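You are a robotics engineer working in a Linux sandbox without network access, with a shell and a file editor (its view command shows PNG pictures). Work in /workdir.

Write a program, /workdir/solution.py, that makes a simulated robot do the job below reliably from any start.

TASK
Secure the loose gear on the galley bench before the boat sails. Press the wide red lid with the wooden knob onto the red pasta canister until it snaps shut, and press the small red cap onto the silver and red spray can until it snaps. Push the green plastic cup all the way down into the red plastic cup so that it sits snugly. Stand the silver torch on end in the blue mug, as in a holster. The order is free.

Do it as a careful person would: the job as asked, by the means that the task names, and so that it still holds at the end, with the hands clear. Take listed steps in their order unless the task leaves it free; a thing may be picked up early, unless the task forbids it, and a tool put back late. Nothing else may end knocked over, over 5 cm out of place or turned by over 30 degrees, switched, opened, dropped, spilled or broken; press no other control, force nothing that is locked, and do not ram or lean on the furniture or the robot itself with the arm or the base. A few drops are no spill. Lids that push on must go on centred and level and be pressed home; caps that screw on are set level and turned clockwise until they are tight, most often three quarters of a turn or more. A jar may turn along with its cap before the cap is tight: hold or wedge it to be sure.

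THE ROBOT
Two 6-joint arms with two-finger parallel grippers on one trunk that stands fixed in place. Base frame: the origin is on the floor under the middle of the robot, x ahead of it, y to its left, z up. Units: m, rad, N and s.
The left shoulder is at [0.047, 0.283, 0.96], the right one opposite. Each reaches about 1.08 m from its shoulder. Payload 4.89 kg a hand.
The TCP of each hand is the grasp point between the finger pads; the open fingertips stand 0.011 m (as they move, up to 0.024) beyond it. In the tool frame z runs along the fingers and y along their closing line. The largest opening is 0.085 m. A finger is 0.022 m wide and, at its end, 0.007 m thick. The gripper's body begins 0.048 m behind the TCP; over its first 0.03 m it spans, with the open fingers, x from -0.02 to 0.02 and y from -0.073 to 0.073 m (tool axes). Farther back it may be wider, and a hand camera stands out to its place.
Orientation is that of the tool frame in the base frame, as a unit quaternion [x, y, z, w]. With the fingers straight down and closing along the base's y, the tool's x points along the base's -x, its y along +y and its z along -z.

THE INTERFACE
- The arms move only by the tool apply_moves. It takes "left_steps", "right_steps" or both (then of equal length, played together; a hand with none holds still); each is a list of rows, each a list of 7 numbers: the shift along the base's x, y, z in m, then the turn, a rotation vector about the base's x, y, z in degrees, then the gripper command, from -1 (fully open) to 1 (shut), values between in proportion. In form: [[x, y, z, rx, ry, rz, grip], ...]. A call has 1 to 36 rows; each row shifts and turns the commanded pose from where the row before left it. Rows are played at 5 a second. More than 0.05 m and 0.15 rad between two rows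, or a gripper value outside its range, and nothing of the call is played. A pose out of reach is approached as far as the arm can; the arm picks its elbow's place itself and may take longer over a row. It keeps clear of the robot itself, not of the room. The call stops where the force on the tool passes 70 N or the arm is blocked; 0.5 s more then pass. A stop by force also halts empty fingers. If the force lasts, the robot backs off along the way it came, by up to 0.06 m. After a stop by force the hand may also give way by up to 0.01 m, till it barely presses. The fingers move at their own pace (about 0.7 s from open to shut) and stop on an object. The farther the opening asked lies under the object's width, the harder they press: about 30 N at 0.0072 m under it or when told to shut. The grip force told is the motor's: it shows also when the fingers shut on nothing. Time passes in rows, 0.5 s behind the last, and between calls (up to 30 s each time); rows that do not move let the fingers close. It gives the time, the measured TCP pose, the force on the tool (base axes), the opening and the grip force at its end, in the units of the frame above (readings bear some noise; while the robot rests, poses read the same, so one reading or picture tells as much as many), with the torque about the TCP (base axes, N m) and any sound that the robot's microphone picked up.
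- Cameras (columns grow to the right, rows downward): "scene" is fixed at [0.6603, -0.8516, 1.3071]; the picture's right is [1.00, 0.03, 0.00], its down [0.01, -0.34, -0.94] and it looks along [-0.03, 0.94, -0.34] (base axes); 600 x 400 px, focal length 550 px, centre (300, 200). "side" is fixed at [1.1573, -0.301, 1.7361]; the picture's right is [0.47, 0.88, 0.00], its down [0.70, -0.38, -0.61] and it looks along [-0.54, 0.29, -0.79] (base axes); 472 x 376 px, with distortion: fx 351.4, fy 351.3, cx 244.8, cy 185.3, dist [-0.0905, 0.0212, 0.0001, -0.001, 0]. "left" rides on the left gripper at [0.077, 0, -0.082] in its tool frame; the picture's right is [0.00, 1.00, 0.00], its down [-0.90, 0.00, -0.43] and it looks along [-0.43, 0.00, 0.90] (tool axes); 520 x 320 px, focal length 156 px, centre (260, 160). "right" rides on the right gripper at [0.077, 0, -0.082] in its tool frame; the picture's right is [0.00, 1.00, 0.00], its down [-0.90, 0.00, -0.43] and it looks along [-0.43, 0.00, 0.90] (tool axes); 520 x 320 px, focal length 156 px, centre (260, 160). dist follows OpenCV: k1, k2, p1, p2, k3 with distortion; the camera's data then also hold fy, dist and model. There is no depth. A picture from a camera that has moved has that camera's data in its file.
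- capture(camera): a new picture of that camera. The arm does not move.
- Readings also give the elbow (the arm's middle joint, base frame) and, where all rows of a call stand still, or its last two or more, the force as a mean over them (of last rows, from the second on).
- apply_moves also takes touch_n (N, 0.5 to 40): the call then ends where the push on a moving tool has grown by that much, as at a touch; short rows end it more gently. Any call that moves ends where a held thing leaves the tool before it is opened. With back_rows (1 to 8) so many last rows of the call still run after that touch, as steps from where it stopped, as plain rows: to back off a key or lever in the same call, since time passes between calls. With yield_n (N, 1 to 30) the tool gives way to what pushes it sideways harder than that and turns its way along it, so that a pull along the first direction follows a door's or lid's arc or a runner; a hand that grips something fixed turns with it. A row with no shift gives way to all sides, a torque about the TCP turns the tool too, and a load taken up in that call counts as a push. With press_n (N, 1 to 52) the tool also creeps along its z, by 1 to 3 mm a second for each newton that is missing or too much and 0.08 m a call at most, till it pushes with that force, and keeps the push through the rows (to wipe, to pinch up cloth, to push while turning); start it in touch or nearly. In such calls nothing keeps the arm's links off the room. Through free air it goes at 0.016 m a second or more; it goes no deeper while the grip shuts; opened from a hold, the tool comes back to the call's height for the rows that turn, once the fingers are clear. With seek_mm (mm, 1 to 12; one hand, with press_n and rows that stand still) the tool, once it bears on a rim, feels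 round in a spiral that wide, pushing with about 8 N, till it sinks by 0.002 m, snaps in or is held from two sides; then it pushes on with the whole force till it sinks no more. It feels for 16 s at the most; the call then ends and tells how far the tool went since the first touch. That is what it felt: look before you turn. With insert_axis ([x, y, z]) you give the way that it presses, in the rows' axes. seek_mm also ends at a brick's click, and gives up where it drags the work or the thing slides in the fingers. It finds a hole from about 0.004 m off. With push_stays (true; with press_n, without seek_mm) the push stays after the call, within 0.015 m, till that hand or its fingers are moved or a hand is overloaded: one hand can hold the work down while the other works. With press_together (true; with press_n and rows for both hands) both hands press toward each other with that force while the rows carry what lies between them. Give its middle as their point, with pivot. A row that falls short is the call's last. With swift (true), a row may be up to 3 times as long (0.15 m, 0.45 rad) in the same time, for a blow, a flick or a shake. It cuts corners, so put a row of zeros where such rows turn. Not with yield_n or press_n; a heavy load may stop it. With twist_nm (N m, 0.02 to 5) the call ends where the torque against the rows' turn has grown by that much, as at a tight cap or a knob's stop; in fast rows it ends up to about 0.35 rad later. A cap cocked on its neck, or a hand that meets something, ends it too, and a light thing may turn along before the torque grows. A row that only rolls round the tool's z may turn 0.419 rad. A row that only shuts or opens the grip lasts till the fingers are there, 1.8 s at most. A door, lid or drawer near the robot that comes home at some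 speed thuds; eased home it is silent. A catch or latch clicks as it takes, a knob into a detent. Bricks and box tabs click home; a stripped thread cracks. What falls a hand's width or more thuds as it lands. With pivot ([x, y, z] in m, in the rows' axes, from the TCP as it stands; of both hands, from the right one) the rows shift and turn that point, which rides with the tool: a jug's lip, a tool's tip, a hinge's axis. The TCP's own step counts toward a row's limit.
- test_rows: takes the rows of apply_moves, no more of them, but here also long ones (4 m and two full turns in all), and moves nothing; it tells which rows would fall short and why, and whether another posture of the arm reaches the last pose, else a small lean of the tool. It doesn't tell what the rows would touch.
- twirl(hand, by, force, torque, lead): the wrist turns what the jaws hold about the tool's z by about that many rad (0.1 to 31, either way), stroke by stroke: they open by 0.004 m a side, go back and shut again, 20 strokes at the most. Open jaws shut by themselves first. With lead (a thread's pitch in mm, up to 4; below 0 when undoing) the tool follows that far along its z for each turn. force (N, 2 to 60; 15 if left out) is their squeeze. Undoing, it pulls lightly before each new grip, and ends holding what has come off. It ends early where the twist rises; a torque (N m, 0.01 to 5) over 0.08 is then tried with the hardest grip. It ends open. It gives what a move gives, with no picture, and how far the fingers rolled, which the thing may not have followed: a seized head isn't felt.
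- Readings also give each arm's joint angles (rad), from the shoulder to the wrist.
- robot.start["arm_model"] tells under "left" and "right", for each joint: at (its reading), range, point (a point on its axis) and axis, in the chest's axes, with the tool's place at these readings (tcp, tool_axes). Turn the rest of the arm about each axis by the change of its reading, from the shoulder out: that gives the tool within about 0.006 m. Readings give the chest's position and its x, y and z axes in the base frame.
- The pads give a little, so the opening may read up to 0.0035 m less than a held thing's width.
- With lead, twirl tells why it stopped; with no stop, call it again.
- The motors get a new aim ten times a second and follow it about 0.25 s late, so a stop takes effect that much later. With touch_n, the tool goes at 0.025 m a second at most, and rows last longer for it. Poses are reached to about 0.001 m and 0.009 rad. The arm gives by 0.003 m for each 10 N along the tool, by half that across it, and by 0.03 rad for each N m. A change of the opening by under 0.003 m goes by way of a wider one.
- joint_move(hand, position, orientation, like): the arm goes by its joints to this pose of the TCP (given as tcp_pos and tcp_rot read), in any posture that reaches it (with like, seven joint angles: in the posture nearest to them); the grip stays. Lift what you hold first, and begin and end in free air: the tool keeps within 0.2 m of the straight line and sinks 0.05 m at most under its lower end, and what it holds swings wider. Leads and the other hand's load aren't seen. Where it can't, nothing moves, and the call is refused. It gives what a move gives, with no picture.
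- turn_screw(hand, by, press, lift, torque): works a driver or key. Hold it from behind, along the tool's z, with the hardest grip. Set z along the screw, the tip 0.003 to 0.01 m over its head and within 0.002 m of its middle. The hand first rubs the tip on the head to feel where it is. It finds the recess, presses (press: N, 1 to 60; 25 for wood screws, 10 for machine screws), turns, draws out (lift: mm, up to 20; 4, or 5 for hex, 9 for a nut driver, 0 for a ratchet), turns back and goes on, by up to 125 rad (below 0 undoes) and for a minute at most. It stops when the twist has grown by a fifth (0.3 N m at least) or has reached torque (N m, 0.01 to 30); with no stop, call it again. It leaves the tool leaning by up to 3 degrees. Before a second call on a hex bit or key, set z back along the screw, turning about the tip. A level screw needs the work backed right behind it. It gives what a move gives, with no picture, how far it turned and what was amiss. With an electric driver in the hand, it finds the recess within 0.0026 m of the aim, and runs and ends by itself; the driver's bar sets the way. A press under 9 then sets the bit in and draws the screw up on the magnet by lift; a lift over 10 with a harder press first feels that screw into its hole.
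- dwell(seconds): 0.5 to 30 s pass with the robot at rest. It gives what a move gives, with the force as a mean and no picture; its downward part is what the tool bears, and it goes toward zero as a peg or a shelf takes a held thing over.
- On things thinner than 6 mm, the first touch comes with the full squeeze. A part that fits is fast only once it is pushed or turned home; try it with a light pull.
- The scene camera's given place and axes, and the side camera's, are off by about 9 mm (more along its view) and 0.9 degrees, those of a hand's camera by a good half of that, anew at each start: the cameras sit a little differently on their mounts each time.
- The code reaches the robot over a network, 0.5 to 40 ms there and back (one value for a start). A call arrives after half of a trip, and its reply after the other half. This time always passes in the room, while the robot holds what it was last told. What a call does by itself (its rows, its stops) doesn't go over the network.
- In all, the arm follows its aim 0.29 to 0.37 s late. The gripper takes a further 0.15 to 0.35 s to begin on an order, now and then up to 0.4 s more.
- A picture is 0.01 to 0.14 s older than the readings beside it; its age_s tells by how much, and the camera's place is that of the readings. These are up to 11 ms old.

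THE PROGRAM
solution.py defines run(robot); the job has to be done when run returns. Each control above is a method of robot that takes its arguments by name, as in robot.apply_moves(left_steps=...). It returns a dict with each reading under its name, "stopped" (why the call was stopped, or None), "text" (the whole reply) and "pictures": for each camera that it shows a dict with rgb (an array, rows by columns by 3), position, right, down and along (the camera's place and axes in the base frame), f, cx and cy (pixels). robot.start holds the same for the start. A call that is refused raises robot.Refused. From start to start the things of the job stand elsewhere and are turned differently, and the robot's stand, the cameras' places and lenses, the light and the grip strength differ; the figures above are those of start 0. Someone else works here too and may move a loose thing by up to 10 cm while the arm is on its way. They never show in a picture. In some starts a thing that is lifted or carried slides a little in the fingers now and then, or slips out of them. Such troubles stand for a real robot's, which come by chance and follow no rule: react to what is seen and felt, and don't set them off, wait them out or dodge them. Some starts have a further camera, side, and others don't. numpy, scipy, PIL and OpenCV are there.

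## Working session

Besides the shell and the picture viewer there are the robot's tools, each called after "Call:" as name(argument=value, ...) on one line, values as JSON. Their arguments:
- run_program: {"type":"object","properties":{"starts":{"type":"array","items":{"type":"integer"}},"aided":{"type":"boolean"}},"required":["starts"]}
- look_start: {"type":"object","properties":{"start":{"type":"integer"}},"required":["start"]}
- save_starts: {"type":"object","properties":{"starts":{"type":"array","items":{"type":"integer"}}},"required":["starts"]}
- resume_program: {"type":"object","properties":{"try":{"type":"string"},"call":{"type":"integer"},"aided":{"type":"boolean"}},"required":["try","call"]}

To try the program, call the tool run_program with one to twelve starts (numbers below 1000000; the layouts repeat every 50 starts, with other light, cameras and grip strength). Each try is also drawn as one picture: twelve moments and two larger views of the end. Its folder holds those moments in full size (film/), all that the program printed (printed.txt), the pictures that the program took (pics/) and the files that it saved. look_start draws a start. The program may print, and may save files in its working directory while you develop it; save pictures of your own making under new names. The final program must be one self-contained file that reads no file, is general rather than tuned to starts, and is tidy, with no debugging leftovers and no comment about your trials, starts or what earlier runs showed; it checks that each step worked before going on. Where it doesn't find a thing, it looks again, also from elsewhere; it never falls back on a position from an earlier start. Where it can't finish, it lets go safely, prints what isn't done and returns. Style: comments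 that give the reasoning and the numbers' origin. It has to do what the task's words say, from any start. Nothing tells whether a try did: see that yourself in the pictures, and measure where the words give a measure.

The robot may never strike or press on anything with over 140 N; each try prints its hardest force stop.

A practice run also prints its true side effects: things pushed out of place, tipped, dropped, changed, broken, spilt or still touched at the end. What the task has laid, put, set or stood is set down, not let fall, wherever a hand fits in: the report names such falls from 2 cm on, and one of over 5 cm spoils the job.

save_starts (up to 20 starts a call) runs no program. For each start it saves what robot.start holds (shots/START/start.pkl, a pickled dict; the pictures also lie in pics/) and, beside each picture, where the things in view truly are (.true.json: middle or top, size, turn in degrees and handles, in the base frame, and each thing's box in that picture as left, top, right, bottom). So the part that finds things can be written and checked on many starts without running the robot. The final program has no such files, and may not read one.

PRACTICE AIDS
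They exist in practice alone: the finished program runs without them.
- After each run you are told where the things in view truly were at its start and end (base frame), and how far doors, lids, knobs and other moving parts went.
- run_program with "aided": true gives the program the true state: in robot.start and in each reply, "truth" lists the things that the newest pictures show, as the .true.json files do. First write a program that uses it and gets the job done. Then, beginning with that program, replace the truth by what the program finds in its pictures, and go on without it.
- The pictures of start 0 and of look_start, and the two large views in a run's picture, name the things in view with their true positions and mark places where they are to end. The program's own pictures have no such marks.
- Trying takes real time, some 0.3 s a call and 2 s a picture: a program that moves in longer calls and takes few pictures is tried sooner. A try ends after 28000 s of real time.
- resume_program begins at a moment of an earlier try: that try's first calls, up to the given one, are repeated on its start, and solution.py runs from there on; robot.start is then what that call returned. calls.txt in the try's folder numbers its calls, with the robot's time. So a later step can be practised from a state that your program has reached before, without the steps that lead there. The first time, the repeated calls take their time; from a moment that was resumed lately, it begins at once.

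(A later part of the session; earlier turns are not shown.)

```bash
cd /workdir && head -18 runs/060_start244/printed.txt; grep -h "grasp_force\| f " runs/057_start2*/trace.txt | grep letgo | awk '{print $NF}' | uniq | tr '\n' ' '
```

```text
touch True 0.0161
    in cloth [ 158.  151. -110.] cup (array([ 141.,   33., -105.]), 1)
deep 0.0144 w 0.0654 f 41.4 [-0.1 -0.7 -0.4]
    shut cloth [ 158.  151. -110.] cup (array([ 141.,   33., -105.]), 1)
w 0.0661
    level cloth [-8. 85. -2.] cup (array([45., -2., -1.]), 90)
    level cloth [-6. 86. -1.] cup (array([45., -2.,  0.]), 90)
pinch 0 0.15 0 w 0.0028
 to   0 190 | is   0 170 | along -0.4 down  0.3 side -0.4 | w 0.0023 0.0661 the force on the tool changed 
    taut cloth [-1. 95.  7.] cup (array([45.,  0.,  0.]), 88)
 to  20  85 | is  19  84 | along  0.2 down -0.7 side -0.1 | w 0.0023 0.0661 
 to  80  80 | is  80  80 | along  0.8 down  0.4 side  1.1 | w 0.0023 0.0661 
 to 105  55 | is 105  54 | along -0.1 down -0.5 side -0.4 | w 0.0023 0.0661 
    105 cloth [57. 47. -0.] cup (array([45.,  0.,  0.]), 88)
 to 120  48 | is 118  48 | along  1.8 down -1.2 side  0.6 | w 0.0023 0.0661 
    120 cloth [64. 43.  1.] cup (array([46., -1., -1.]), 88)
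 to 135  45 | is 134  45 | along  6.2 down -0.8 side -1.1 | w 0.0027 0.0661 
    135 cloth [70. 41. -1.] cup (array([47., -1.,  0.]), 87)
43.1 42.4 42.1 43.0 26.8 26.6 27.0 26.4 42.2 41.7 42.0 42.1 37.9 40.3 39.4 40.1 38.1 
```

View /workdir/runs/060_start244/m.png

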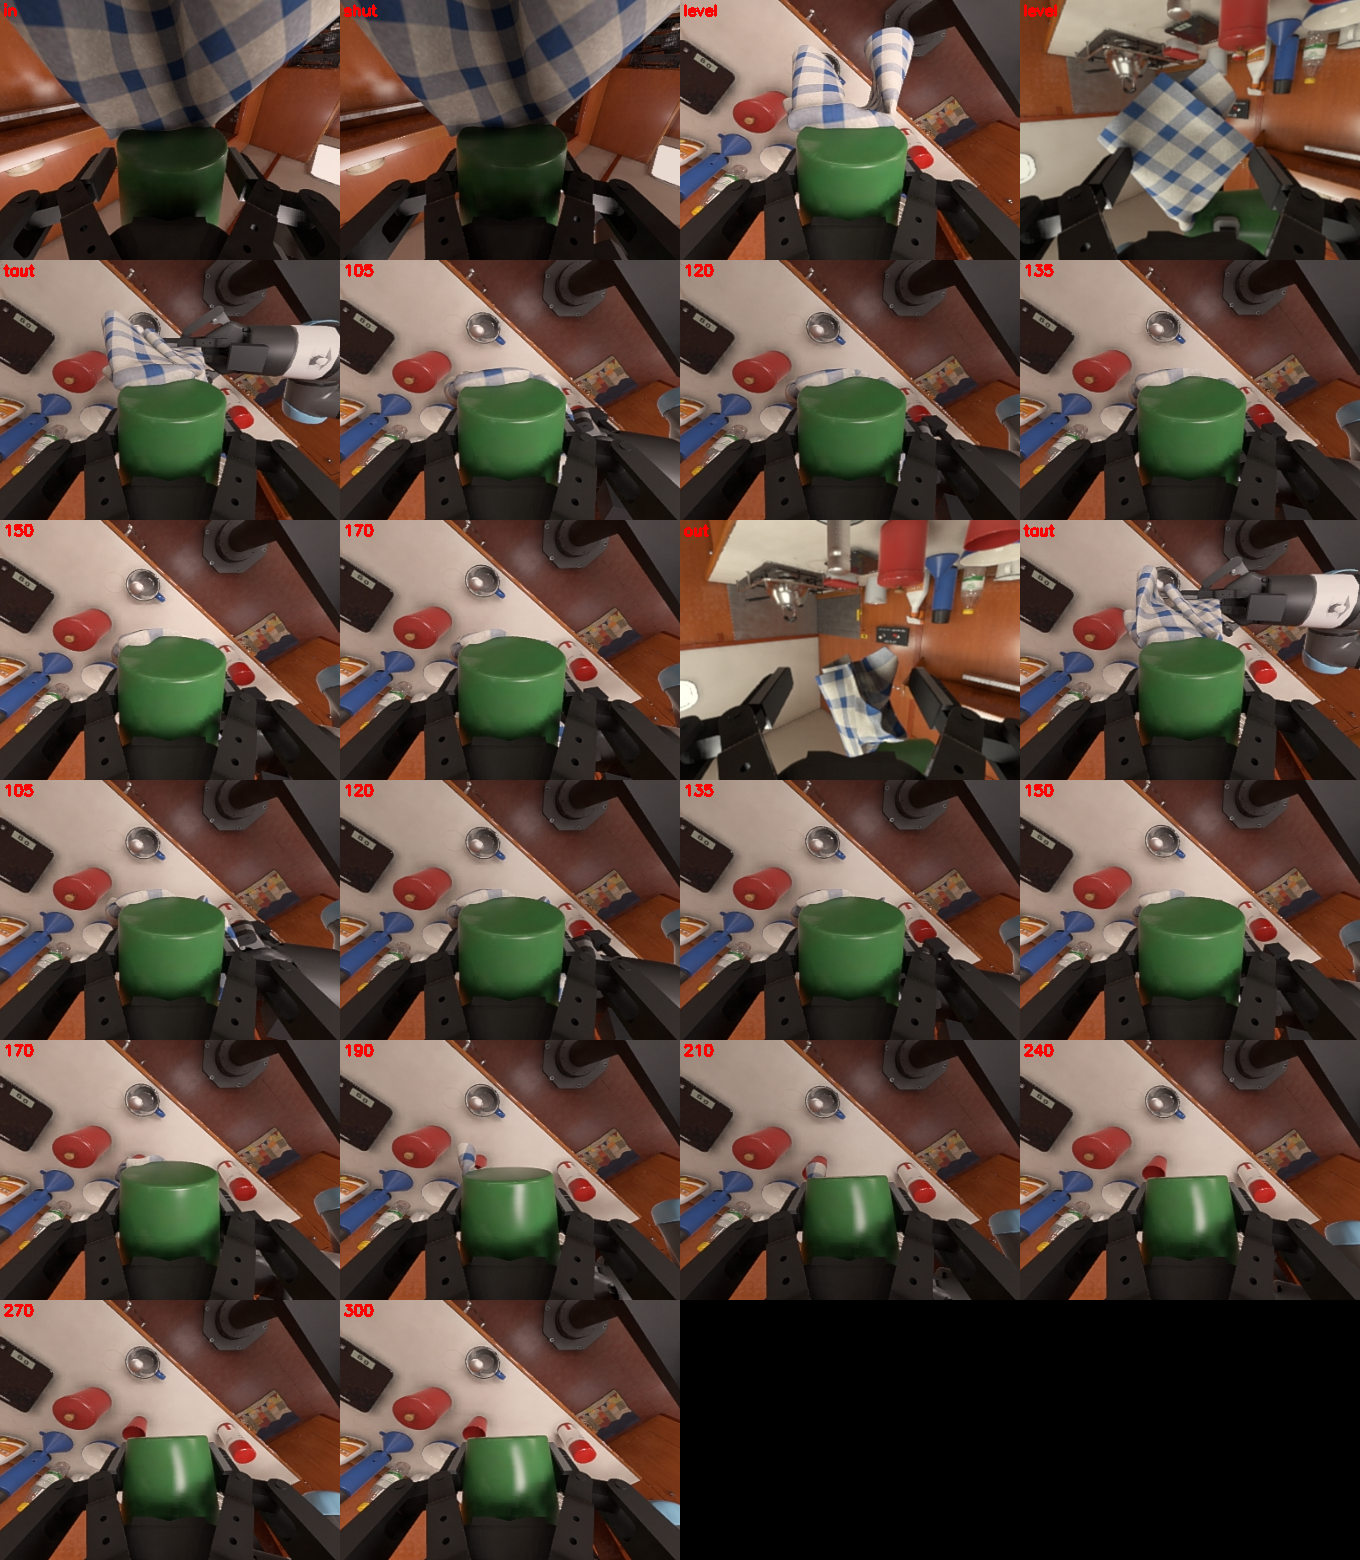

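```bash
cd /workdir && wc -l src/*.py && cat src/55_cloth.py && cat src/60_galley.py
```

```text
   53 src/00_head.py
  127 src/10_things.py
  403 src/20_vision.py
  196 src/30_arm.py
  140 src/40_plan.py
  214 src/50_bench.py
  135 src/55_cloth.py
  345 src/60_galley.py
 1613 total
# ---------------------------------------------------------------- the dish cloth
#
# The cloth can catch on the foot of a cup that stands on it, and come up with it.  It then holds
# fast against a straight pull, but peels off when drawn along the wall toward the mouth.  That
# would swing a cup held by its rim, so meanwhile the other hand holds it level, near its foot.

INWARD = {"left": -np.pi / 4, "right": np.pi / 4}       # at these yaws the hands meet at right angles
# Where the cup's foot is as it changes hands and as it lies level, with the right hand helping.
# Both arms have room to move there, and their wrists stay above the capped can.
MEETING, PEELING = np.array([0.55, 0.05, 1.22]), np.array([0.525, -0.125, 1.30])
# The cup in the helping hand's tool frame, held 0.035 m above its foot, and its width there.
SIDE_HOLD = Thing(GREEN_CUP, np.array([0.035, 0, -0.012]), np.array([-1.0, 0, 0])), 0.063


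def way_in(pose):
    """The corners by which a hand comes up to a pose beside the other hand: level, then along its fingers."""
    near = pose - np.append(0.06 * tool_axes(pose)[:, 2], [0, 0])
    return near - np.append(0.15 * level(pose[3]), [0, 0]), near


class ClothCare(Bench):
    """How the two hands free the green cup of the dish cloth, and put the cloth back."""

    def __init__(self, robot):
        super().__init__(robot)
        self.taken = None             # the arm that picked the load up, how it held it, and at what width
        self.caught = False           # whether the cloth hangs on the cup
        self.cloth_moved = False      # whether it ever did
        self.pinches = [0.0, 0.02, -0.02, 0.04]       # how much deeper each try is to reach into it

    def may_catch(self, thing):
        """Whether the thing is the green cup, and stands on the cloth or has not yet been freed of it."""
        on_cloth = self.cloth is not None and np.linalg.norm(thing.foot - self.cloth) < 0.12
        return thing.kind is GREEN_CUP and (on_cloth or self.caught)

    def free_load(self):
        """Takes a caught cloth off the load, from wherever that work stands.  The load ends held as it was."""
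        arm, *hold = self.taken
        helper = self.other(arm)
        mirror = np.array([1, 1 if helper.hand == "right" else -1, 1])
        while self.caught and self.pinches:
            deeper = self.pinches.pop(0)
            if arm.held:
                self.hand_over(arm, helper, MEETING * mirror, *SIDE_HOLD)
            self.peel(arm, helper, PEELING * mirror, deeper)
        if helper.held:
            self.hand_over(helper, arm, MEETING * mirror, *hold)

    def hand_over(self, giver, taker, place, held, width):
        """Passes the cup, upright with its foot at the place, into this hold of the other hand."""
        for _ in range(2):            # the second time it is set straight, if it has swung
            self.travel(giver, placings(giver.held, Thing(GREEN_CUP, place, UP), INWARD[giver.hand])[0])
            self.measure_load(giver, self.look(giver))
        grasp, = placings(held, giver.load, INWARD[taker.hand])
        try:
            taker.set_opening(FULL_OPENING)
            taker.move(*way_in(grasp))
            taker.move(grasp, guard=4)
            if not taker.clasp(giver.load, width):
                raise Trouble(f"the {taker.hand} hand could not take the green cup over")
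            giver.held = None
        finally:
            self.withdraw(taker if giver.held else giver)

    def withdraw(self, arm):
        arm.set_opening(FULL_OPENING)
        arm.move(*way_in(arm.pose)[::-1])
        self.park(arm)

    def peel(self, arm, helper, place, deeper):
        """Pinches the cloth where it hangs below the level cup's foot, draws it off and lays it back."""
        yaw = INWARD[arm.hand]
        cup = Thing(GREEN_CUP, place, level(-yaw))
        self.travel(helper, placings(helper.held, cup, -yaw)[0])

        def below(along, down, ahead):
            """Leaning by 75 degrees, the hand passes between the other hand above and the can below."""
            return np.array([*(cup.at(along) - down * UP + ahead * level(yaw)), yaw, np.radians(75)])

        pinch = below(0, 0.085, deeper)
        try:
            arm.move(*way_in(pinch))
            self.caught = cloth_at(self.look(arm), pinch[:3])
            if self.caught:
                arm.move(pinch, guard=8)
                arm.set_opening(0)
                arm.follow(arm.path([below(0, 0.135, 0)]), touch_n=3)       # down till it is taut
                arm.move(below(0.06, 0.07, -0.015), below(0.28, 0.07, -0.015), guard=20)
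                if cloth_at(self.look(arm), arm.tcp):
                    self.caught = False
                    self.lay_cloth(arm)
        finally:
            self.withdraw(arm)

    def low_over(self, arm, place):
        """The easiest pose for pinching the cloth or laying it down at a place."""
        poses = np.array([(*(place + 0.04 * UP), yaw, lean) for yaw, lean in product(YAWS, LEANS)])
        costs = sum(self.costs(arm, raised(poses, lift), 0.06) for lift in (0, 0.12, 0.24))
        costs += poses[:, 4] ** 2 - 0.2 * np.cos(poses[:, 3] - arm.pose[3])
        if np.isinf(costs.min()):
            raise Trouble("the dish cloth is out of reach")
        return poses[costs.argmin()]

    def lay_cloth(self, arm):
        """Carries the pinched cloth at its present height to where it lay, and lowers it there."""
        pose = self.low_over(arm, self.cloth)
        self.travel(arm, highest(arm.hand, pose, arm.tcp[2]))
        arm.push(arm.tcp[2] - pose[2], 3, 0.01)
        arm.set_opening(0.06)
        self.rise(arm, arm.safe_height)

    def tidy_cloth(self):
        """Shifts the freed cloth till its middle is within 0.03 m of where it was; gives whether it is."""
        arm = self.arms[int(self.cloth[1] < 0)]
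        for _ in range(0 if self.caught else 5):
            with suppress(Trouble, self.robot.Refused):
                arm.set_opening(0.06)
                self.rise(arm, arm.safe_height)
                views = self.look_at(arm, Thing(GREEN_CUP, self.cloth, UP), BENCH + 0.28, [(0, 0.2), (-1.5, 0.2)], 2)
                place = cloth_place(views, self.cloth[:2] - 0.28, self.cloth[:2] + 0.28) if views else None
                if place is None:
                    place = cloth_place(self.look_all_round(), *WHOLE_BENCH)
                if place is None:
                    return False
                if np.linalg.norm(place - self.cloth) < 0.03:
                    return True
                self.travel(arm, raised(self.low_over(arm, place), 0.08))
                arm.push(0.12, 3, 0.004)
                self.rise(arm, arm.tcp[2] + 0.007)        # the fingertips reach farther as they shut
                arm.set_opening(0)
                self.rise(arm, BENCH + 0.08)
                self.lay_cloth(arm)
        return False


# ---------------------------------------------------------------- the work

EASY = 1.5                # a plan with less strain is not worth a regrasp


class Galley(ClothCare):
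    """The steps of the work."""

    def __init__(self, robot):
        super().__init__(robot)
        self.home = set()             # the jobs whose thing was heard or felt to go home
        self.presses = 0              # how often the present job's thing was pressed since it was put on
        self.failed = []              # the grasps that met something on the way in, or came up empty

    def seat(self, job):
        """The job's thing as it is to end."""
        return Thing(job.kind, self.things[job.target].at(job.seat), UP)

    def on_target(self, job, thing):
        """Whether the thing's foot is on or in the target."""
        if job.target not in self.things:
            return False
        offset = thing.foot - self.seat(job).foot
        return np.linalg.norm(offset[:2]) < 0.03 and -0.015 < offset[2] < job.target.height - job.seat + 0.015

    def headroom(self, job, goal):
        """How far above its goal a load is clear, even if it slides as far as it can and still be held."""
        rim = job.target.height - job.seat if self.on_target(job, goal) else 0
        return rim + max(0.025, job.kind.height - job.hold)

    def placing_costs(self, job, arm, held, goal):
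        """What it costs, at each of the placings, to bring the load to a goal and let go of it."""
        poses = placings(held, goal)
        handled = [goal] + ([self.things[job.target]] if self.on_target(job, goal) else [])
        costs = sum(share * self.costs(arm, raised(poses, lift), job.opening, held, handled)
                    for share, lift in ((1, 0), (0.5, self.headroom(job, goal))))
        # Leaning the other way, the camera sees less of what lies below the load.
        return costs + 0.3 * poses[:, 4] ** 2 + 0.3 * ramp(-poses[:, 4], 0.3, 1.0) * goal.upright

    def choose(self, job, thing, goal):
        """The least strain with which the thing is brought to a goal, and the arm and the grasp for that."""
        poses = grasps(job, thing)
        bias = 0.3 * poses[:, 4] ** 2
        if self.may_catch(thing):     # only a hand that leans forward can hold it out to the other one
            bias += poses[:, 4] < 0.2
        for failed in self.failed:    # shun its closing line and its lean
            if np.linalg.norm(failed[:3] - thing.at(job.hold)) < 0.04:
                bias += np.cos(poses[:, 3] - failed[3]) ** 2 * np.cos(poses[:, 4] - failed[4]) ** 4
        options = [(np.inf, None, None)]
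        for arm in self.arms:
            taking = sum(share * self.costs(arm, raised(poses, lift), job.opening, handled=[thing])
                         for share, lift in ((1, 0), (0.3, 0.05), (0.3, 0.11)))
            taking += bias + 0.02 * np.abs(np.nan_to_num(posture(arm.hand, poses)[0][:, 5]))
            putting = {}              # it depends only on how the thing lies in the fingers
            for pose, cost in zip(poses[np.isfinite(taking)], taking[np.isfinite(taking)]):
                held = in_tool(thing, pose)
                key = tuple(np.round(held.axis[::2], 2))
                if key not in putting:
                    putting[key] = self.placing_costs(job, arm, held, goal).min()
                options.append((cost + putting[key], arm, pose))
        return min(options, key=lambda option: option[0])

    def fetch(self, job):
        """Picks the thing up for its seat.  Where that is awkward, it is first put in a better place."""
        thing = self.things[job.kind]
        cost, arm, grasp = self.choose(job, thing, self.seat(job))
        detour, least = None, cost - 0.5
        for rest in islice(self.resting_places(job.kind, thing.middle), 60):
            if cost < EASY or least < EASY:
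                break
            onward = self.choose(job, rest, self.seat(job))[0]
            there, *how = self.choose(job, thing, rest) if onward < least else [np.inf]
            if there + onward < least:
                detour, least = (*how, rest), there + onward
        if detour:
            arm, grasp, rest = detour
            self.take(job, arm, grasp)
            self.set_down(job, arm, rest)
            cost, arm, grasp = self.choose(job, rest, self.seat(job))
        if np.isinf(cost):
            raise Trouble(f"no grasp brings the {job.kind.name} to the {job.target.name}")
        self.take(job, arm, grasp)

    def take(self, job, arm, grasp):
        self.close_on(job, arm, grasp)
        self.home.discard(job)
        self.presses = 0
        thing, self.taken = arm.load, (arm, arm.held, arm.width)
        self.rise(arm, arm.tcp[2] + self.headroom(job, thing))
        view = self.look(arm)
        self.measure_load(arm, view)
        if self.may_catch(thing) and not cloth_stayed(thing.foot, self.views[job.kind], [view]):
            self.caught = self.cloth_moved = True
        self.free_load()

    def close_on(self, job, arm, grasp):
        """Takes hold of the thing, looking at it again on each stage of the way down."""
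        planned = self.things[job.kind]
        clear = planned.surface()[:, 2].max() - grasp[2] + 0.026      # the fingertips are then above it
        self.failed.append(grasp)     # till it has proved good
        arm.set_opening(job.opening)
        self.travel(arm, raised(grasp, clear + 0.07))
        for lift in (clear + 0.012, 0, 0):
            self.confirm(job.kind, self.look(arm))
            thing, pose = self.things[job.kind], grasp.copy()
            pose[:3] += thing.at(job.hold) - planned.at(job.hold)
            pose[3] += np.cross(planned.axis, thing.axis)[2]
            if np.linalg.norm((pose - grasp)[:3]) > 0.025 or thing.axis @ planned.axis < 0.95:
                self.failed.pop()
                raise Trouble(f"the {job.kind.name} needs another grasp")
            if np.linalg.norm(raised(pose, lift)[:3] - arm.tcp) > 0.001:
                arm.move(raised(pose, lift), guard=4)
        if not arm.clasp(self.things[job.kind], job.width):
            self.lose(job.kind)
            raise Trouble(f"the fingers did not close on the {job.kind.name}")
        self.failed.pop()
        del self.things[job.kind]

    def best_placing(self, job, arm, goal):
        """The number of the placing that suits the arm best, or None."""
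        rolls = posture(arm.hand, np.vstack([arm.pose, placings(arm.held, goal)]))[0][:, 5]
        costs = self.placing_costs(job, arm, arm.held, goal) + 0.02 * np.abs(np.nan_to_num(rolls[1:] - rolls[0]))
        return costs.argmin() if np.isfinite(costs.min()) else None

    def set_down(self, job, arm, rest):
        """Sets the load down on the bench, by touch."""
        way = self.best_placing(job, arm, rest)
        if way is None:
            raise Trouble(f"the {job.kind.name} can't be set down there")
        for lift in (0.06, 0.025):
            self.travel(arm, raised(placings(arm.held, rest)[way], lift))
            self.measure_load(arm, self.look(arm))
        if not arm.push(0.04, 2.5, 0.0015):
            raise Trouble(f"the {job.kind.name} did not meet the bench")
        self.let_go(job, arm, rest)

    def put_back(self, job, arm):
        """Frees the hand of a load that it can't bring home."""
        for rest in self.resting_places(job.kind, arm.load.middle):
            if self.best_placing(job, arm, rest) is not None:
                return self.set_down(job, arm, rest)
        raise Trouble(f"there is no room for the {job.kind.name}")

    def put(self, job, arm, just_found):
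        """Brings the load over its seat, looks at it and, unless just found, at the target, and lowers it home."""
        way, lift = self.best_placing(job, arm, self.seat(job)), self.headroom(job, self.seat(job))
        if way is None:
            self.put_back(job, arm)
            raise Trouble(f"the {job.target.name} is out of this grasp's reach")

        def above(height):
            return raised(placings(arm.held, self.seat(job))[way], height)

        # Where the load would hide half the target from right above, look from beside it first.
        if not just_found and self.shown(arm, self.things[job.target], above(lift)) < 100:
            for view in self.look_at(arm, self.things[job.target], above(lift + 0.01)[2], [above(0)[3:]], 1):
                self.measure_load(arm, view)
                self.confirm(job.target, view)
        self.travel(arm, above(lift))
        view = self.look(arm)
        self.measure_load(arm, view)
        if not just_found:
            self.confirm(job.target, view)

        over_rim = job.target.height - job.seat + 0.01
        arm.settle(above(lift))
        arm.settle(above(over_rim))
        arm.heard = ""
        arm.push(over_rim - 0.005, 4, 0.004)              # gently, to 5 mm above the seat
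        if job.fit == "snap" and self.shortfall(job, arm) > job.lead:
            arm.seek()
        if self.shortfall(job, arm) > job.lead and "snap" not in arm.heard:
            self.rise(arm, above(lift)[2])
            self.put_back(job, arm)   # the bench sets it straight for a new grasp
            raise Trouble(f"the {job.kind.name} met the {job.target.name} too early")
        self.push_home(job, arm)

    def shortfall(self, job, arm):
        """How far the load is above its seat."""
        return arm.load.foot[2] - self.seat(job).foot[2]

    def push_home(self, job, arm):
        """Pushes the load onto its seat and lets go of it.  A cup that stops short is pushed twice as hard."""
        for force in (job.push, 2 * job.push) if job.fit == "snug" else (job.push,):
            if not arm.push(max(self.shortfall(job, arm), 0) + 0.012, force, 0.001) and "snap" not in arm.heard:
                self.lose(job.target)
                raise Trouble(f"the {job.kind.name} did not meet the {job.target.name}")
            if "snap" in arm.heard if job.fit == "snap" else self.shortfall(job, arm) < 0.002:
                self.home.add(job)
                break
        self.let_go(job, arm, self.seat(job))

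    def let_go(self, job, arm, thing):
        """Opens before it lifts, or the fingers would pull a lid off again."""
        arm.set_opening(job.opening)
        arm.held = None
        self.note(thing)
        self.rise(arm, max(thing.surface()[:, 2].max(), arm.tcp[2]) + 0.05)

    def push_again(self, job):
        """Takes hold of the cup where it sits and pushes it on.  Fingertips on its thin rim would tip it over."""
        cost, arm, grasp = self.choose(job, self.things[job.kind], self.seat(job))
        if np.isinf(cost):
            raise Trouble(f"the {job.kind.name} is out of reach")
        self.close_on(job, arm, grasp)
        self.presses += 1
        self.push_home(job, arm)

    def press(self, job):
        """Presses a lid home with the fingertips, which can't slide as the grip can."""
        opening, height = job.tips
        seat = Thing(job.kind, np.append(self.things[job.kind].at(height)[:2], self.seat(job).foot[2]), UP)
        poses = np.array([(*seat.at(height), yaw, lean) for yaw, lean in product(YAWS, LEANS)])
        tool = tool_axes(poses)
        # Leaning fingers meet it with their lower corners.
        poses[:, :3] -= finger_reach(opening) * tool[..., 2] + 0.011 * np.sign(poses[:, 4:].round(3)) * tool[..., 0]
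        costs = np.array([self.costs(arm, poses, opening, handled=[seat, self.things[job.target]])
                          + 2 * poses[:, 4] ** 2 - 0.02 * np.cos(poses[:, 3] - arm.pose[3])
                          + 0.1 * np.linalg.norm(arm.tcp - seat.foot) for arm in self.arms])
        if np.isinf(costs.min()):
            raise Trouble(f"the {job.kind.name} is out of reach")
        hand, way = np.unravel_index(costs.argmin(), costs.shape)
        arm, pose = self.arms[hand], poses[way]
        clear = self.things[job.kind].surface()[:, 2].max() - seat.at(height)[2] + 0.015
        arm.set_opening(opening)
        self.travel(arm, raised(pose, clear + 0.03))
        arm.settle(raised(pose, clear))
        arm.heard = ""
        self.presses += 1
        arm.push(clear + 0.004, 3, 0.003)
        met = arm.push(arm.tcp[2] - pose[2] + 0.012, job.push + 5 * self.presses, 0.001)
        if met and ("snap" in arm.heard or arm.tcp[2] < pose[2] + 0.002):
            self.home.add(job)
        self.rise(arm, pose[2] + clear + 0.025)

    def inspect(self, job):
        """Looks from two sides at the target, and at how the thing sits on it."""
        seat = self.seat(job)
        arm = min(self.arms, key=lambda arm: np.linalg.norm(arm.tcp - seat.foot))
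        views = self.look_at(arm, seat, seat.at(job.kind.height)[2] + 0.05, [arm.pose[3:], (0, 0), (0, 0.45)], 2)
        if not views:
            raise Trouble(f"the {job.target.name} can't be looked at")
        # The press may have shifted the pair.
        target = self.things[job.target]
        shifts = grid((-0.03, -0.03), (0.031, 0.031), 0.005, 0).reshape(-1, 3)
        target, sure = refit(target, [target.moved(np.eye(3), shift) for shift in shifts], views)
        if sure < 0.25:
            self.lose(job.kind)
            self.lose(job.target)
            raise Trouble(f"the {job.target.name} is not where it was")
        self.note(target, views)
        thing, sure = best_of(perched(job.kind, target, job.seat, views), views, LOOSE)
        if sure < 0.25 or covering(thing, views) < 0.5:
            self.lose(job.kind)
            raise Trouble(f"the {job.kind.name} is not on the {job.target.name}")
        self.note(thing, views)

    def sits(self, job, aside, high, tilt):
        """Whether the thing, as last seen, is within these bounds of its seat at the level of the target's top."""
        if job.kind not in self.things:
            return False
        thing, rim = self.things[job.kind], job.target.height - job.seat
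        offset = thing.at(rim) - self.seat(job).at(rim)
        return np.linalg.norm(offset[:2]) < aside and -0.015 < offset[2] < high and thing.axis[2] > np.cos(tilt)

    def done(self, job):
        """The torch may stand anywhere on the mug's floor; the others must be home by ear or touch, and look it."""
        if job.fit == "loose":
            return self.sits(job, 0.03, 0.015, 0.5)
        return job in self.home and self.sits(job, 0.007, 0.005, 0.1)

    def do(self, job):
        """One attempt at a job, from wherever it stands; gives whether it is then done."""
        if self.clutter is None:
            self.survey()
        if self.holder:
            self.free_load()
        just_found = self.holder and job.target not in self.things
        for kind in [job.target, *([] if self.holder else [job.kind]), *self.lost]:
            if not self.locate(kind) and kind in (job.kind, job.target):
                raise Trouble(f"the {kind.name} is not to be seen")
        if self.done(job):
            return True
        # What its target already guides needs only a press; lifting it might take the target along.
        # But a lid that two presses don't bring home is put on anew.
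        guided = self.sits(job, 0.01, job.lead + 0.004, 0.25) or self.sits(job, 0.03, job.lead / 2, 0.25)
        if guided and job.fit == "snap" and self.presses < 2:
            self.press(job)
        elif guided and job.fit == "snug":
            self.push_again(job)
        else:
            if not self.holder:
                self.fetch(job)
            self.put(job, self.holder, just_found)
        self.inspect(job)
        return self.done(job)

    def recover(self, job):
        """After trouble, lets things come to rest, sees what the hands still hold, and gets them clear."""
        reading = self.robot.dwell(seconds=1.0)
        for arm in self.arms:
            arm.reading = reading
            if arm.held and arm.emptied:
                self.lost[job.kind], arm.held = arm.load.middle, None
            if arm.held is None and arm.grip > 0.9:
                arm.set_opening(job.opening)
            self.rise(arm, arm.safe_height)

    def finish(self, job):
        """Works at a job till it is done or plainly can't be; gives whether it is."""
        self.presses = 0
        for attempt in range(8):
            try:
                if attempt:
                    self.recover(job)
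                if self.do(job):
                    return True
                if job.fit == "snug" and self.presses:
                    return False      # something is in the way, and more force won't help
            except (Trouble, self.robot.Refused) as trouble:
                print(f"Beginning again: {trouble}.")
        for _ in range(2):
            with suppress(Trouble, self.robot.Refused):
                self.recover(job)
                if self.holder:
                    self.put_back(job, self.holder)
        if self.holder:               # as a last resort, lower it onto whatever lies below
            arm = self.holder
            with suppress(Trouble, self.robot.Refused):
                arm.push(arm.tcp[2] - BENCH, 2.5, 0.005)
                self.let_go(job, arm, arm.load)
            arm.held = None
        return False


def run(robot):
    galley = Galley(robot)
    for job in JOBS:
        if not galley.finish(job):
            print(f"Not done: {job.text}.")
    if galley.cloth_moved and not galley.tidy_cloth():
        print("Not done: put the dish cloth, which came up with the green cup, back in its place.")
    for arm in galley.arms:
        with suppress(Trouble, robot.Refused):            # the hands touch nothing already
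            galley.rise(arm, arm.safe_height)
```

```bash
cd /workdir && cat src/00_head.py src/10_things.py src/30_arm.py
```

```text
"""Secure the loose gear on the galley bench: two snap lids, two cups and a torch.

Every thing of the job is a solid of revolution of known profile.  The hand
cameras find the things by their outlines, and the same outlines calibrate the
cameras' mounts.  Each step then chooses a hand and a grasp that reach and keep
clear, looks again on the way in, measures the thing in the fingers, sets it
down by touch and presses it home.

Units are m, rad and N; places are in the base frame.
"""
from contextlib import suppress
from dataclasses import dataclass
from itertools import islice, product

import cv2
import numpy as np
from scipy import ndimage
from scipy.linalg import block_diag
from scipy.spatial.transform import Rotation

BENCH = 0.86                      # height of the bench top
FULL_OPENING = 0.085
UP = np.array([0.0, 0.0, 1.0])
HANDS = ("left", "right")


def unit(v):
    return v / np.maximum(np.linalg.norm(v, axis=-1, keepdims=True), 1e-9)


def dot(a, b):
    return np.sum(a * b, axis=-1)


def ramp(x, low, high):
    """0 below low, 1 above high and linear between."""
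    return np.clip((x - low) / (high - low), 0.0, 1.0)


def turn(rotation_vector):
    return Rotation.from_rotvec(rotation_vector).as_matrix()


def level(angle):
    """The horizontal direction at this angle from the base's x."""
    angle = np.asarray(angle, float)
    return np.stack([np.cos(angle), np.sin(angle), np.zeros_like(angle)], axis=-1)


def bearing(v):
    return np.arctan2(v[1], v[0])


# ---------------------------------------------------------------- the things

class Kind:
    """A solid of revolution.  All its measures are given in mm and kept in m.

    The profile lists (height, radius) from the foot up.  The outline borders on the colour
    up to the height painted.  creases are the profile's corners that show as a line whenever
    they face the camera.  A handle stands out that far, on any side.
    """

    def __init__(self, name, profile, colour, painted=1000, creases=(), handle=0):
        self.name, self.colour, self.creases = name, colour, creases
        self.painted, self.handle = painted / 1000, handle / 1000
        self.z, self.r = np.array(profile, float).T / 1000
        self.height, self.radius = self.z[-1], self.r.max()
        # Outward normals (axial, radial) of the foot, each band of the wall and the top.
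        walls = unit(np.c_[-np.diff(self.r), np.diff(self.z)])
        self.normals = np.vstack([[-1, 0], walls, [1, 0]])


# The profiles are the things' own measures, as their outlines give them from close by.
CUP_PROFILE = [(0, 26), (4, 28.7), (100, 36.4)]
CANISTER = Kind("pasta canister", [(0, 51), (2, 52.8), (135, 52.5)], "red", painted=134, creases=(2,))
LID = Kind("canister lid", [(0, 54.7), (14, 54.8), (19, 50), (26, 5), (32, 5), (35, 9.5), (39, 10.5), (43, 7)],
           "red", painted=20)
CAN = Kind("spray can", [(0, 32), (125.5, 31.9), (138, 26.6), (146, 16), (150, 15.7), (150.1, 8), (161, 7.7)],
           "silver", painted=0, creases=(1, 4))
CAP = Kind("spray can cap", [(0, 31.7), (41, 31.8), (46, 28)], "red")
RED_CUP = Kind("red cup", CUP_PROFILE, "red", creases=(2,))
GREEN_CUP = Kind("green cup", CUP_PROFILE, "green", creases=(2,))
MUG = Kind("blue mug", [(0, 37), (5, 40), (78, 42.4)], "blue", painted=77, creases=(2,), handle=33)
TORCH = Kind("torch", [(0, 21.5), (40, 21.5), (62, 14), (166, 14)], "silver", painted=0)


@dataclass
class Thing:
    kind: Kind
    foot: np.ndarray      # middle of the foot (of the torch: of its lens)
    axis: np.ndarray      # unit vector from the foot to the top

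    def at(self, height):
        return self.foot + height * self.axis

    @property
    def middle(self):
        return self.at(self.kind.height / 2)

    @property
    def upright(self):
        return self.axis[2] > 0.9

    def moved(self, rotation, shift):
        """The same thing after x -> rotation @ x + shift."""
        return Thing(self.kind, rotation @ self.foot + shift, rotation @ self.axis)

    def distance(self, points, with_handle=False):
        """Distance of points from the surface, negative inside; hollows count as solid."""
        offset = points - self.foot
        z = offset @ self.axis
        radial = np.sqrt(np.maximum(dot(offset, offset) - z * z, 0.0))
        beside = radial - np.interp(z, self.kind.z, self.kind.r) - with_handle * self.kind.handle
        beyond = np.maximum(-z, z - self.kind.height)
        return np.hypot(np.maximum(beside, 0), np.maximum(beyond, 0)) + np.minimum(np.maximum(beside, beyond), 0)

    def surface(self):
        """Rings of points on the wall, at most 0.03 apart."""
        heights = np.linspace(0, self.kind.height, 2 + int(self.kind.height / 0.03))
        ring = level(np.arange(12) * np.pi / 6) @ Rotation.align_vectors([self.axis], [UP])[0].as_matrix().T
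        return np.vstack([self.at(h) + np.interp(h, self.kind.z, self.kind.r) * ring for h in heights])


def laid(kind, place, yaw):
    """A thing on its side with its middle over the place and its top toward the yaw."""
    # It rests on the line that touches its profile on both sides of its middle.
    slopes = np.linspace(-0.15, 0.15, 61)
    heights = np.max(kind.r - slopes[:, None] * (kind.z - kind.height / 2), axis=1)
    axis = unit(level(yaw) + slopes[heights.argmin()] * UP)
    return Thing(kind, np.append(place[:2], BENCH + heights.min()) - kind.height / 2 * axis, axis)


def outline(kind, feet, axes, eye, gap):
    """The outlines that an eye sees of many placements of a kind, a point about every gap.

    Gives, for each point: the placement's index, the point's height on the thing, the point,
    and the outward normal of the plane through the eye and the outline there.
    """
    to_eye = eye - feet
    above = dot(to_eye, axes)[:, None]
    toward = to_eye - above * axes
    away = np.maximum(np.linalg.norm(toward, axis=1), 1e-6)[:, None]
    toward = toward / away
    parts = []      # height, radius, angle from the eye's side, tangent (axial, radial, round), shown

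    # A corner of the profile is on the outline where only one of its two faces is seen.
    # Tangents run counterclockwise as the eye sees them.
    for i, (z, r) in enumerate(zip(kind.z, kind.r)):
        lower, upper = kind.normals[i], kind.normals[i + 1]
        if lower[1] * upper[0] - lower[0] * upper[1] < 0:
            continue                                     # a groove hides behind its faces
        count = max(4, int(2 * np.pi * r / gap))
        phi = (np.arange(count) + 0.5) * 2 * np.pi / count
        sees_lower, sees_upper = (n[1] * (away * np.cos(phi) - r) + n[0] * (above - z) > 0 for n in (lower, upper))
        shown = (sees_lower != sees_upper) | (sees_lower & (i in kind.creases))
        parts.append((z, r, phi, 0.0, 0.0, np.where(sees_lower, -1.0, 1.0), shown))
    # A band of the wall is on the outline along the two lines where the sight grazes it.
    for i, (nz, nr) in enumerate(kind.normals[1:-1]):
        dz, dr = kind.z[i + 1] - kind.z[i], kind.r[i + 1] - kind.r[i]
        count = int(round(dz / gap))
        share = (np.arange(count) + 0.5) / max(count, 1)
        cosine = (kind.r[i] - nz * (above - kind.z[i]) / nr) / away
        for side in (1, -1):
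            parts.append((kind.z[i] + share * dz, kind.r[i] + share * dr, side * np.arccos(np.clip(cosine, -1, 1)),
                          side * dz, side * dr, 0.0, np.abs(cosine) < 1))
    *columns, shown = (np.concatenate(c, axis=1) for c in zip(*(np.broadcast_arrays(*p) for p in parts)))
    which = np.nonzero(shown)[0]
    z, r, phi, axial, radial, around = (column[shown][:, None] for column in columns)
    axis, toward, beside = axes[which], toward[which], np.cross(axes, toward)[which]
    cos, sin = np.cos(phi), np.sin(phi)
    outward = cos * toward + sin * beside
    points = feet[which] + z * axis + r * outward
    tangents = axial * axis + radial * outward + around * (cos * beside - sin * toward)
    normals = np.cross(unit(points - eye), unit(tangents))
    # A line that runs along the sight is short in the picture, so its points are thinned out.
    kept = np.arange(len(points)) * 0.618 % 1 < 2 * np.linalg.norm(normals, axis=1)
    return which[kept], z[kept, 0], points[kept], normals[kept]


# ---------------------------------------------------------------- the arms
#
# The fingers always close along a level line, so a pose is (x, y, z, yaw, lean): the fingers
# point down, leaning toward the yaw, and the camera rides on the side away from the yaw.

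class Trouble(Exception):
    """A step did not go as planned, and has to be begun again from a fresh look."""


def tool_axes(poses):
    yaw, lean = poses[..., 3], poses[..., 4, None]
    along, closing = level(yaw) * np.sin(lean) - UP * np.cos(lean), level(yaw + np.pi / 2)
    return np.stack([np.cross(closing, along), closing, along], axis=-1)


def raised(poses, height):
    return poses + np.multiply.outer(height, [0, 0, 1, 0, 0])


def between(start, end, shares):
    return start + np.multiply.outer(shares, end - start)


def posture(hand, poses):
    """The elbow-up posture for each pose: joint angles (NaN out of reach), and points of wrist and forearm.

    The lengths are those of robot.start["arm_model"].  The left arm mirrors the right one.
    """
    mirror = np.array([1, -1 if hand == "left" else 1, 1])
    base, upper, fore, offset = np.array([0.06, -0.42, 0.96]), 0.425, 0.392, 0.134
    tool = tool_axes(poses) * mirror[:, None]
    x, z = tool[..., 0], tool[..., 2]
    wrist = poses[:, :3] * mirror - 0.242 * z - base
    with np.errstate(invalid="ignore"):
        swing = np.arctan2(wrist[:, 1], wrist[:, 0]) - np.arcsin(offset / np.hypot(wrist[:, 0], wrist[:, 1]))
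        ahead, side = level(swing), level(swing + np.pi / 2)
        link = unit(np.cross(z, side))
        knuckle = wrist - 0.1 * link
        out, up = dot(knuckle, ahead), knuckle[:, 2]
        elbow = np.arccos((out ** 2 + up ** 2 - upper ** 2 - fore ** 2) / (2 * upper * fore))
    shoulder = np.arctan2(out, up) - np.arctan2(fore * np.sin(elbow), upper + fore * np.cos(elbow))
    pitch = (shoulder + elbow + np.arctan2(link[:, 2], dot(link, ahead)) + 1.3) % (2 * np.pi) - 1.3
    roll = np.arctan2(-dot(x, np.cross(z, link)), -dot(x, link))
    angles = np.c_[swing, shoulder, elbow, pitch, np.arccos(dot(z, side)), roll]
    bend, end = upper * (np.sin(shoulder)[:, None] * ahead + np.cos(shoulder)[:, None] * UP), knuckle - offset * side
    points = np.stack([wrist, knuckle, (knuckle + end) / 2, *between(end, bend, [0, 0.16, 0.32, 0.5])], axis=1)
    return angles, np.nan_to_num((points + base) * mirror)


# The joints' ranges, less 0.15 rad; the elbow and the wrist's middle joint keep off their dead points.
JOINT_RANGES = np.array([(-2.8, 2.8), (-1.5, 1.8), (0.25, 2.7), (-1.0, 4.6), (0.35, 2.8), (-2.9, 2.9)])
WRIST_RADIUS = 0.062
# The hand as balls (x, y, z, radius) in the tool frame: links, palm, body, camera and its rod.
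HAND_BALLS = np.array([(0, 0.053, -0.058, 0.022), (0, -0.053, -0.058, 0.022), (0, 0.035, -0.088, 0.026),
                       (0, -0.035, -0.088, 0.026), (0, 0, -0.075, 0.025), (0, 0, -0.12, 0.042), (0, 0, -0.18, 0.045),
                       (0.083, 0, -0.094, 0.026), (0.05, 0, -0.12, 0.022), (-0.038, 0, -0.105, 0.024)])


def finger_balls(opening):
    tip = finger_reach(opening)
    return np.array([(0, side * (opening / 2 + out), tip - back, radius) for side in (1, -1)
                     for out, back, radius in ((0.003, 0.01, 0.011), (0.008, 0.028, 0.013), (0.014, 0.046, 0.017))])


class Arm:
    """One arm with its camera and what it holds."""

    def __init__(self, robot, hand):
        self.robot, self.hand = robot, hand
        self.reading = robot.start
        self.grip = -1.0
        self.held = None              # the thing in the fingers, in the tool frame
        self.width = 0.0              # how wide it is where they hold it
        self.heard = ""               # the sounds since this was last cleared
        self.camera = Camera(robot.start["pictures"][hand], self.tcp, self.tool)

    def read(self, name):
        return np.array(self.reading[f"{self.hand}_{name}"], float)

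    @property
    def tcp(self):
        return self.read("tcp_pos")

    @property
    def tool(self):
        return Rotation.from_quat(self.read("tcp_rot")).as_matrix()

    @property
    def opening(self):
        return float(np.clip(self.read("gripper_width"), 0, FULL_OPENING))

    @property
    def pose(self):
        tool = self.tool
        yaw = bearing(tool[:, 1]) - np.pi / 2
        return np.array([*self.tcp, yaw, np.arctan2(tool[:, 2] @ level(yaw), -tool[2, 2])])

    @property
    def load(self):
        """The held thing in the base frame."""
        return self.held.moved(self.tool, self.tcp)

    @property
    def emptied(self):
        """Whether the load has left the fingers: they no longer stand at its width."""
        return abs(self.opening - self.width) > 0.012

    @property
    def safe_height(self):
        """The TCP's height at which the hand and its load clear the capped can, the tallest thing."""
        hang = self.tcp[2] - self.load.surface()[:, 2].min() if self.held else 0.0
        return BENCH + 0.21 + max(hang, 0.05)

    def hold(self, thing):
        self.held = thing.moved(self.tool.T, -self.tool.T @ self.tcp)

    def clasp(self, thing, width):
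        """Shuts the fingers on a thing; gives whether they stopped at its width, and so hold it."""
        self.set_opening(0)
        if abs(self.opening - width) > 0.006:
            return False
        # The fingers have drawn it into their middle plane.
        self.hold(thing)
        self.held, self.width = Thing(thing.kind, self.held.foot * [1, 0, 1], unit(self.held.axis * [1, 0, 1])), width
        return True

    def send(self, rows, **options):
        """Plays rows of (shift, turn); gives why they were stopped, or None."""
        steps = [[*map(float, row), self.grip] for row in rows]
        self.reading = self.robot.apply_moves(**{f"{self.hand}_steps": steps}, **options)
        self.heard += str(self.reading.get("heard", ""))
        return self.reading["stopped"]

    def follow(self, poses, **options):
        """Goes from the measured pose through these, one to a row; gives why it was stopped, or None."""
        places = np.vstack([self.tcp, poses[:, :3]])
        tools = Rotation.from_matrix(np.concatenate([self.tool[None], tool_axes(poses)]))
        rows = np.c_[np.diff(places, axis=0), (tools[1:] * tools[:-1].inv()).as_rotvec(degrees=True)]
        for first in range(0, len(rows), 36):
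            stopped = self.send(rows[first:first + 36], **options)
            if stopped:
                return stopped
        return None

    def path(self, corners):
        """Poses along straight legs through the corners.  Each leg is eased, so that it ends true."""
        start = self.pose
        start[3] += 2 * np.pi * np.round((corners[0][3] - start[3]) / (2 * np.pi))
        legs = []
        for end in corners:
            # The fastest row stays within four fifths of a row's limits, 0.05 m and 0.15 rad.
            size = max(np.linalg.norm((end - start)[:3]) / 0.04, np.linalg.norm((end - start)[3:]) / 0.11)
            speeds = np.ones(2 + int(np.ceil(size)))
            for k, share in ((1, 0.67), (0, 0.33)):
                speeds[k] = speeds[-1 - k] = share
            if size > 0.01:
                legs.append(between(start, end, np.cumsum(speeds) / speeds.sum()))
            start = end
        return np.vstack(legs + [start])

    def move(self, *corners, guard=None):
        """Goes through the corners.  With a guard (N) it goes slowly, and a touch is trouble."""
        for _ in range(3):
            stopped = self.follow(self.path(corners), **({"touch_n": guard} if guard else {}))
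            if stopped and "left the tool" in stopped and self.held is None:
                continue                      # said of a thing that has only been pressed
            if stopped:
                raise Trouble(f"the {self.hand} arm was stopped: {stopped}")
            break
        if np.linalg.norm(self.tcp - corners[-1][:3]) > 0.015:
            raise Trouble(f"the {self.hand} arm fell short")

    def settle(self, pose):
        """Takes out the last millimetres."""
        for _ in range(3):
            if np.linalg.norm(self.tcp - pose[:3]) > 0.0007:
                self.move(pose, guard=4)

    def push(self, depth, force, step):
        """Goes straight down by steps till the push has grown by the force; gives whether it met anything."""
        count = int(np.clip(np.ceil(depth / step), 1, 36))
        stopped = self.send([(0, 0, -depth / count, 0, 0, 0)] * count, touch_n=force)
        if stopped and "left the tool" in stopped:
            raise Trouble(f"the {self.hand} hand lost its hold")
        # A weak grip slides before it gives the whole force.
        return bool(stopped) or self.read("wrist_force")[2] > 4

    def seek(self):
        """Feels round on a rim, 5 mm wide, till the load sinks."""
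        self.send(np.zeros((5, 6)), press_n=12, seek_mm=5, insert_axis=[0, 0, -1])

    def set_opening(self, opening):
        self.grip = float(np.clip(1 - 2 * opening / FULL_OPENING, -1, 1))
        self.send(np.zeros((1, 6)))           # such a row lasts till the fingers are there
```

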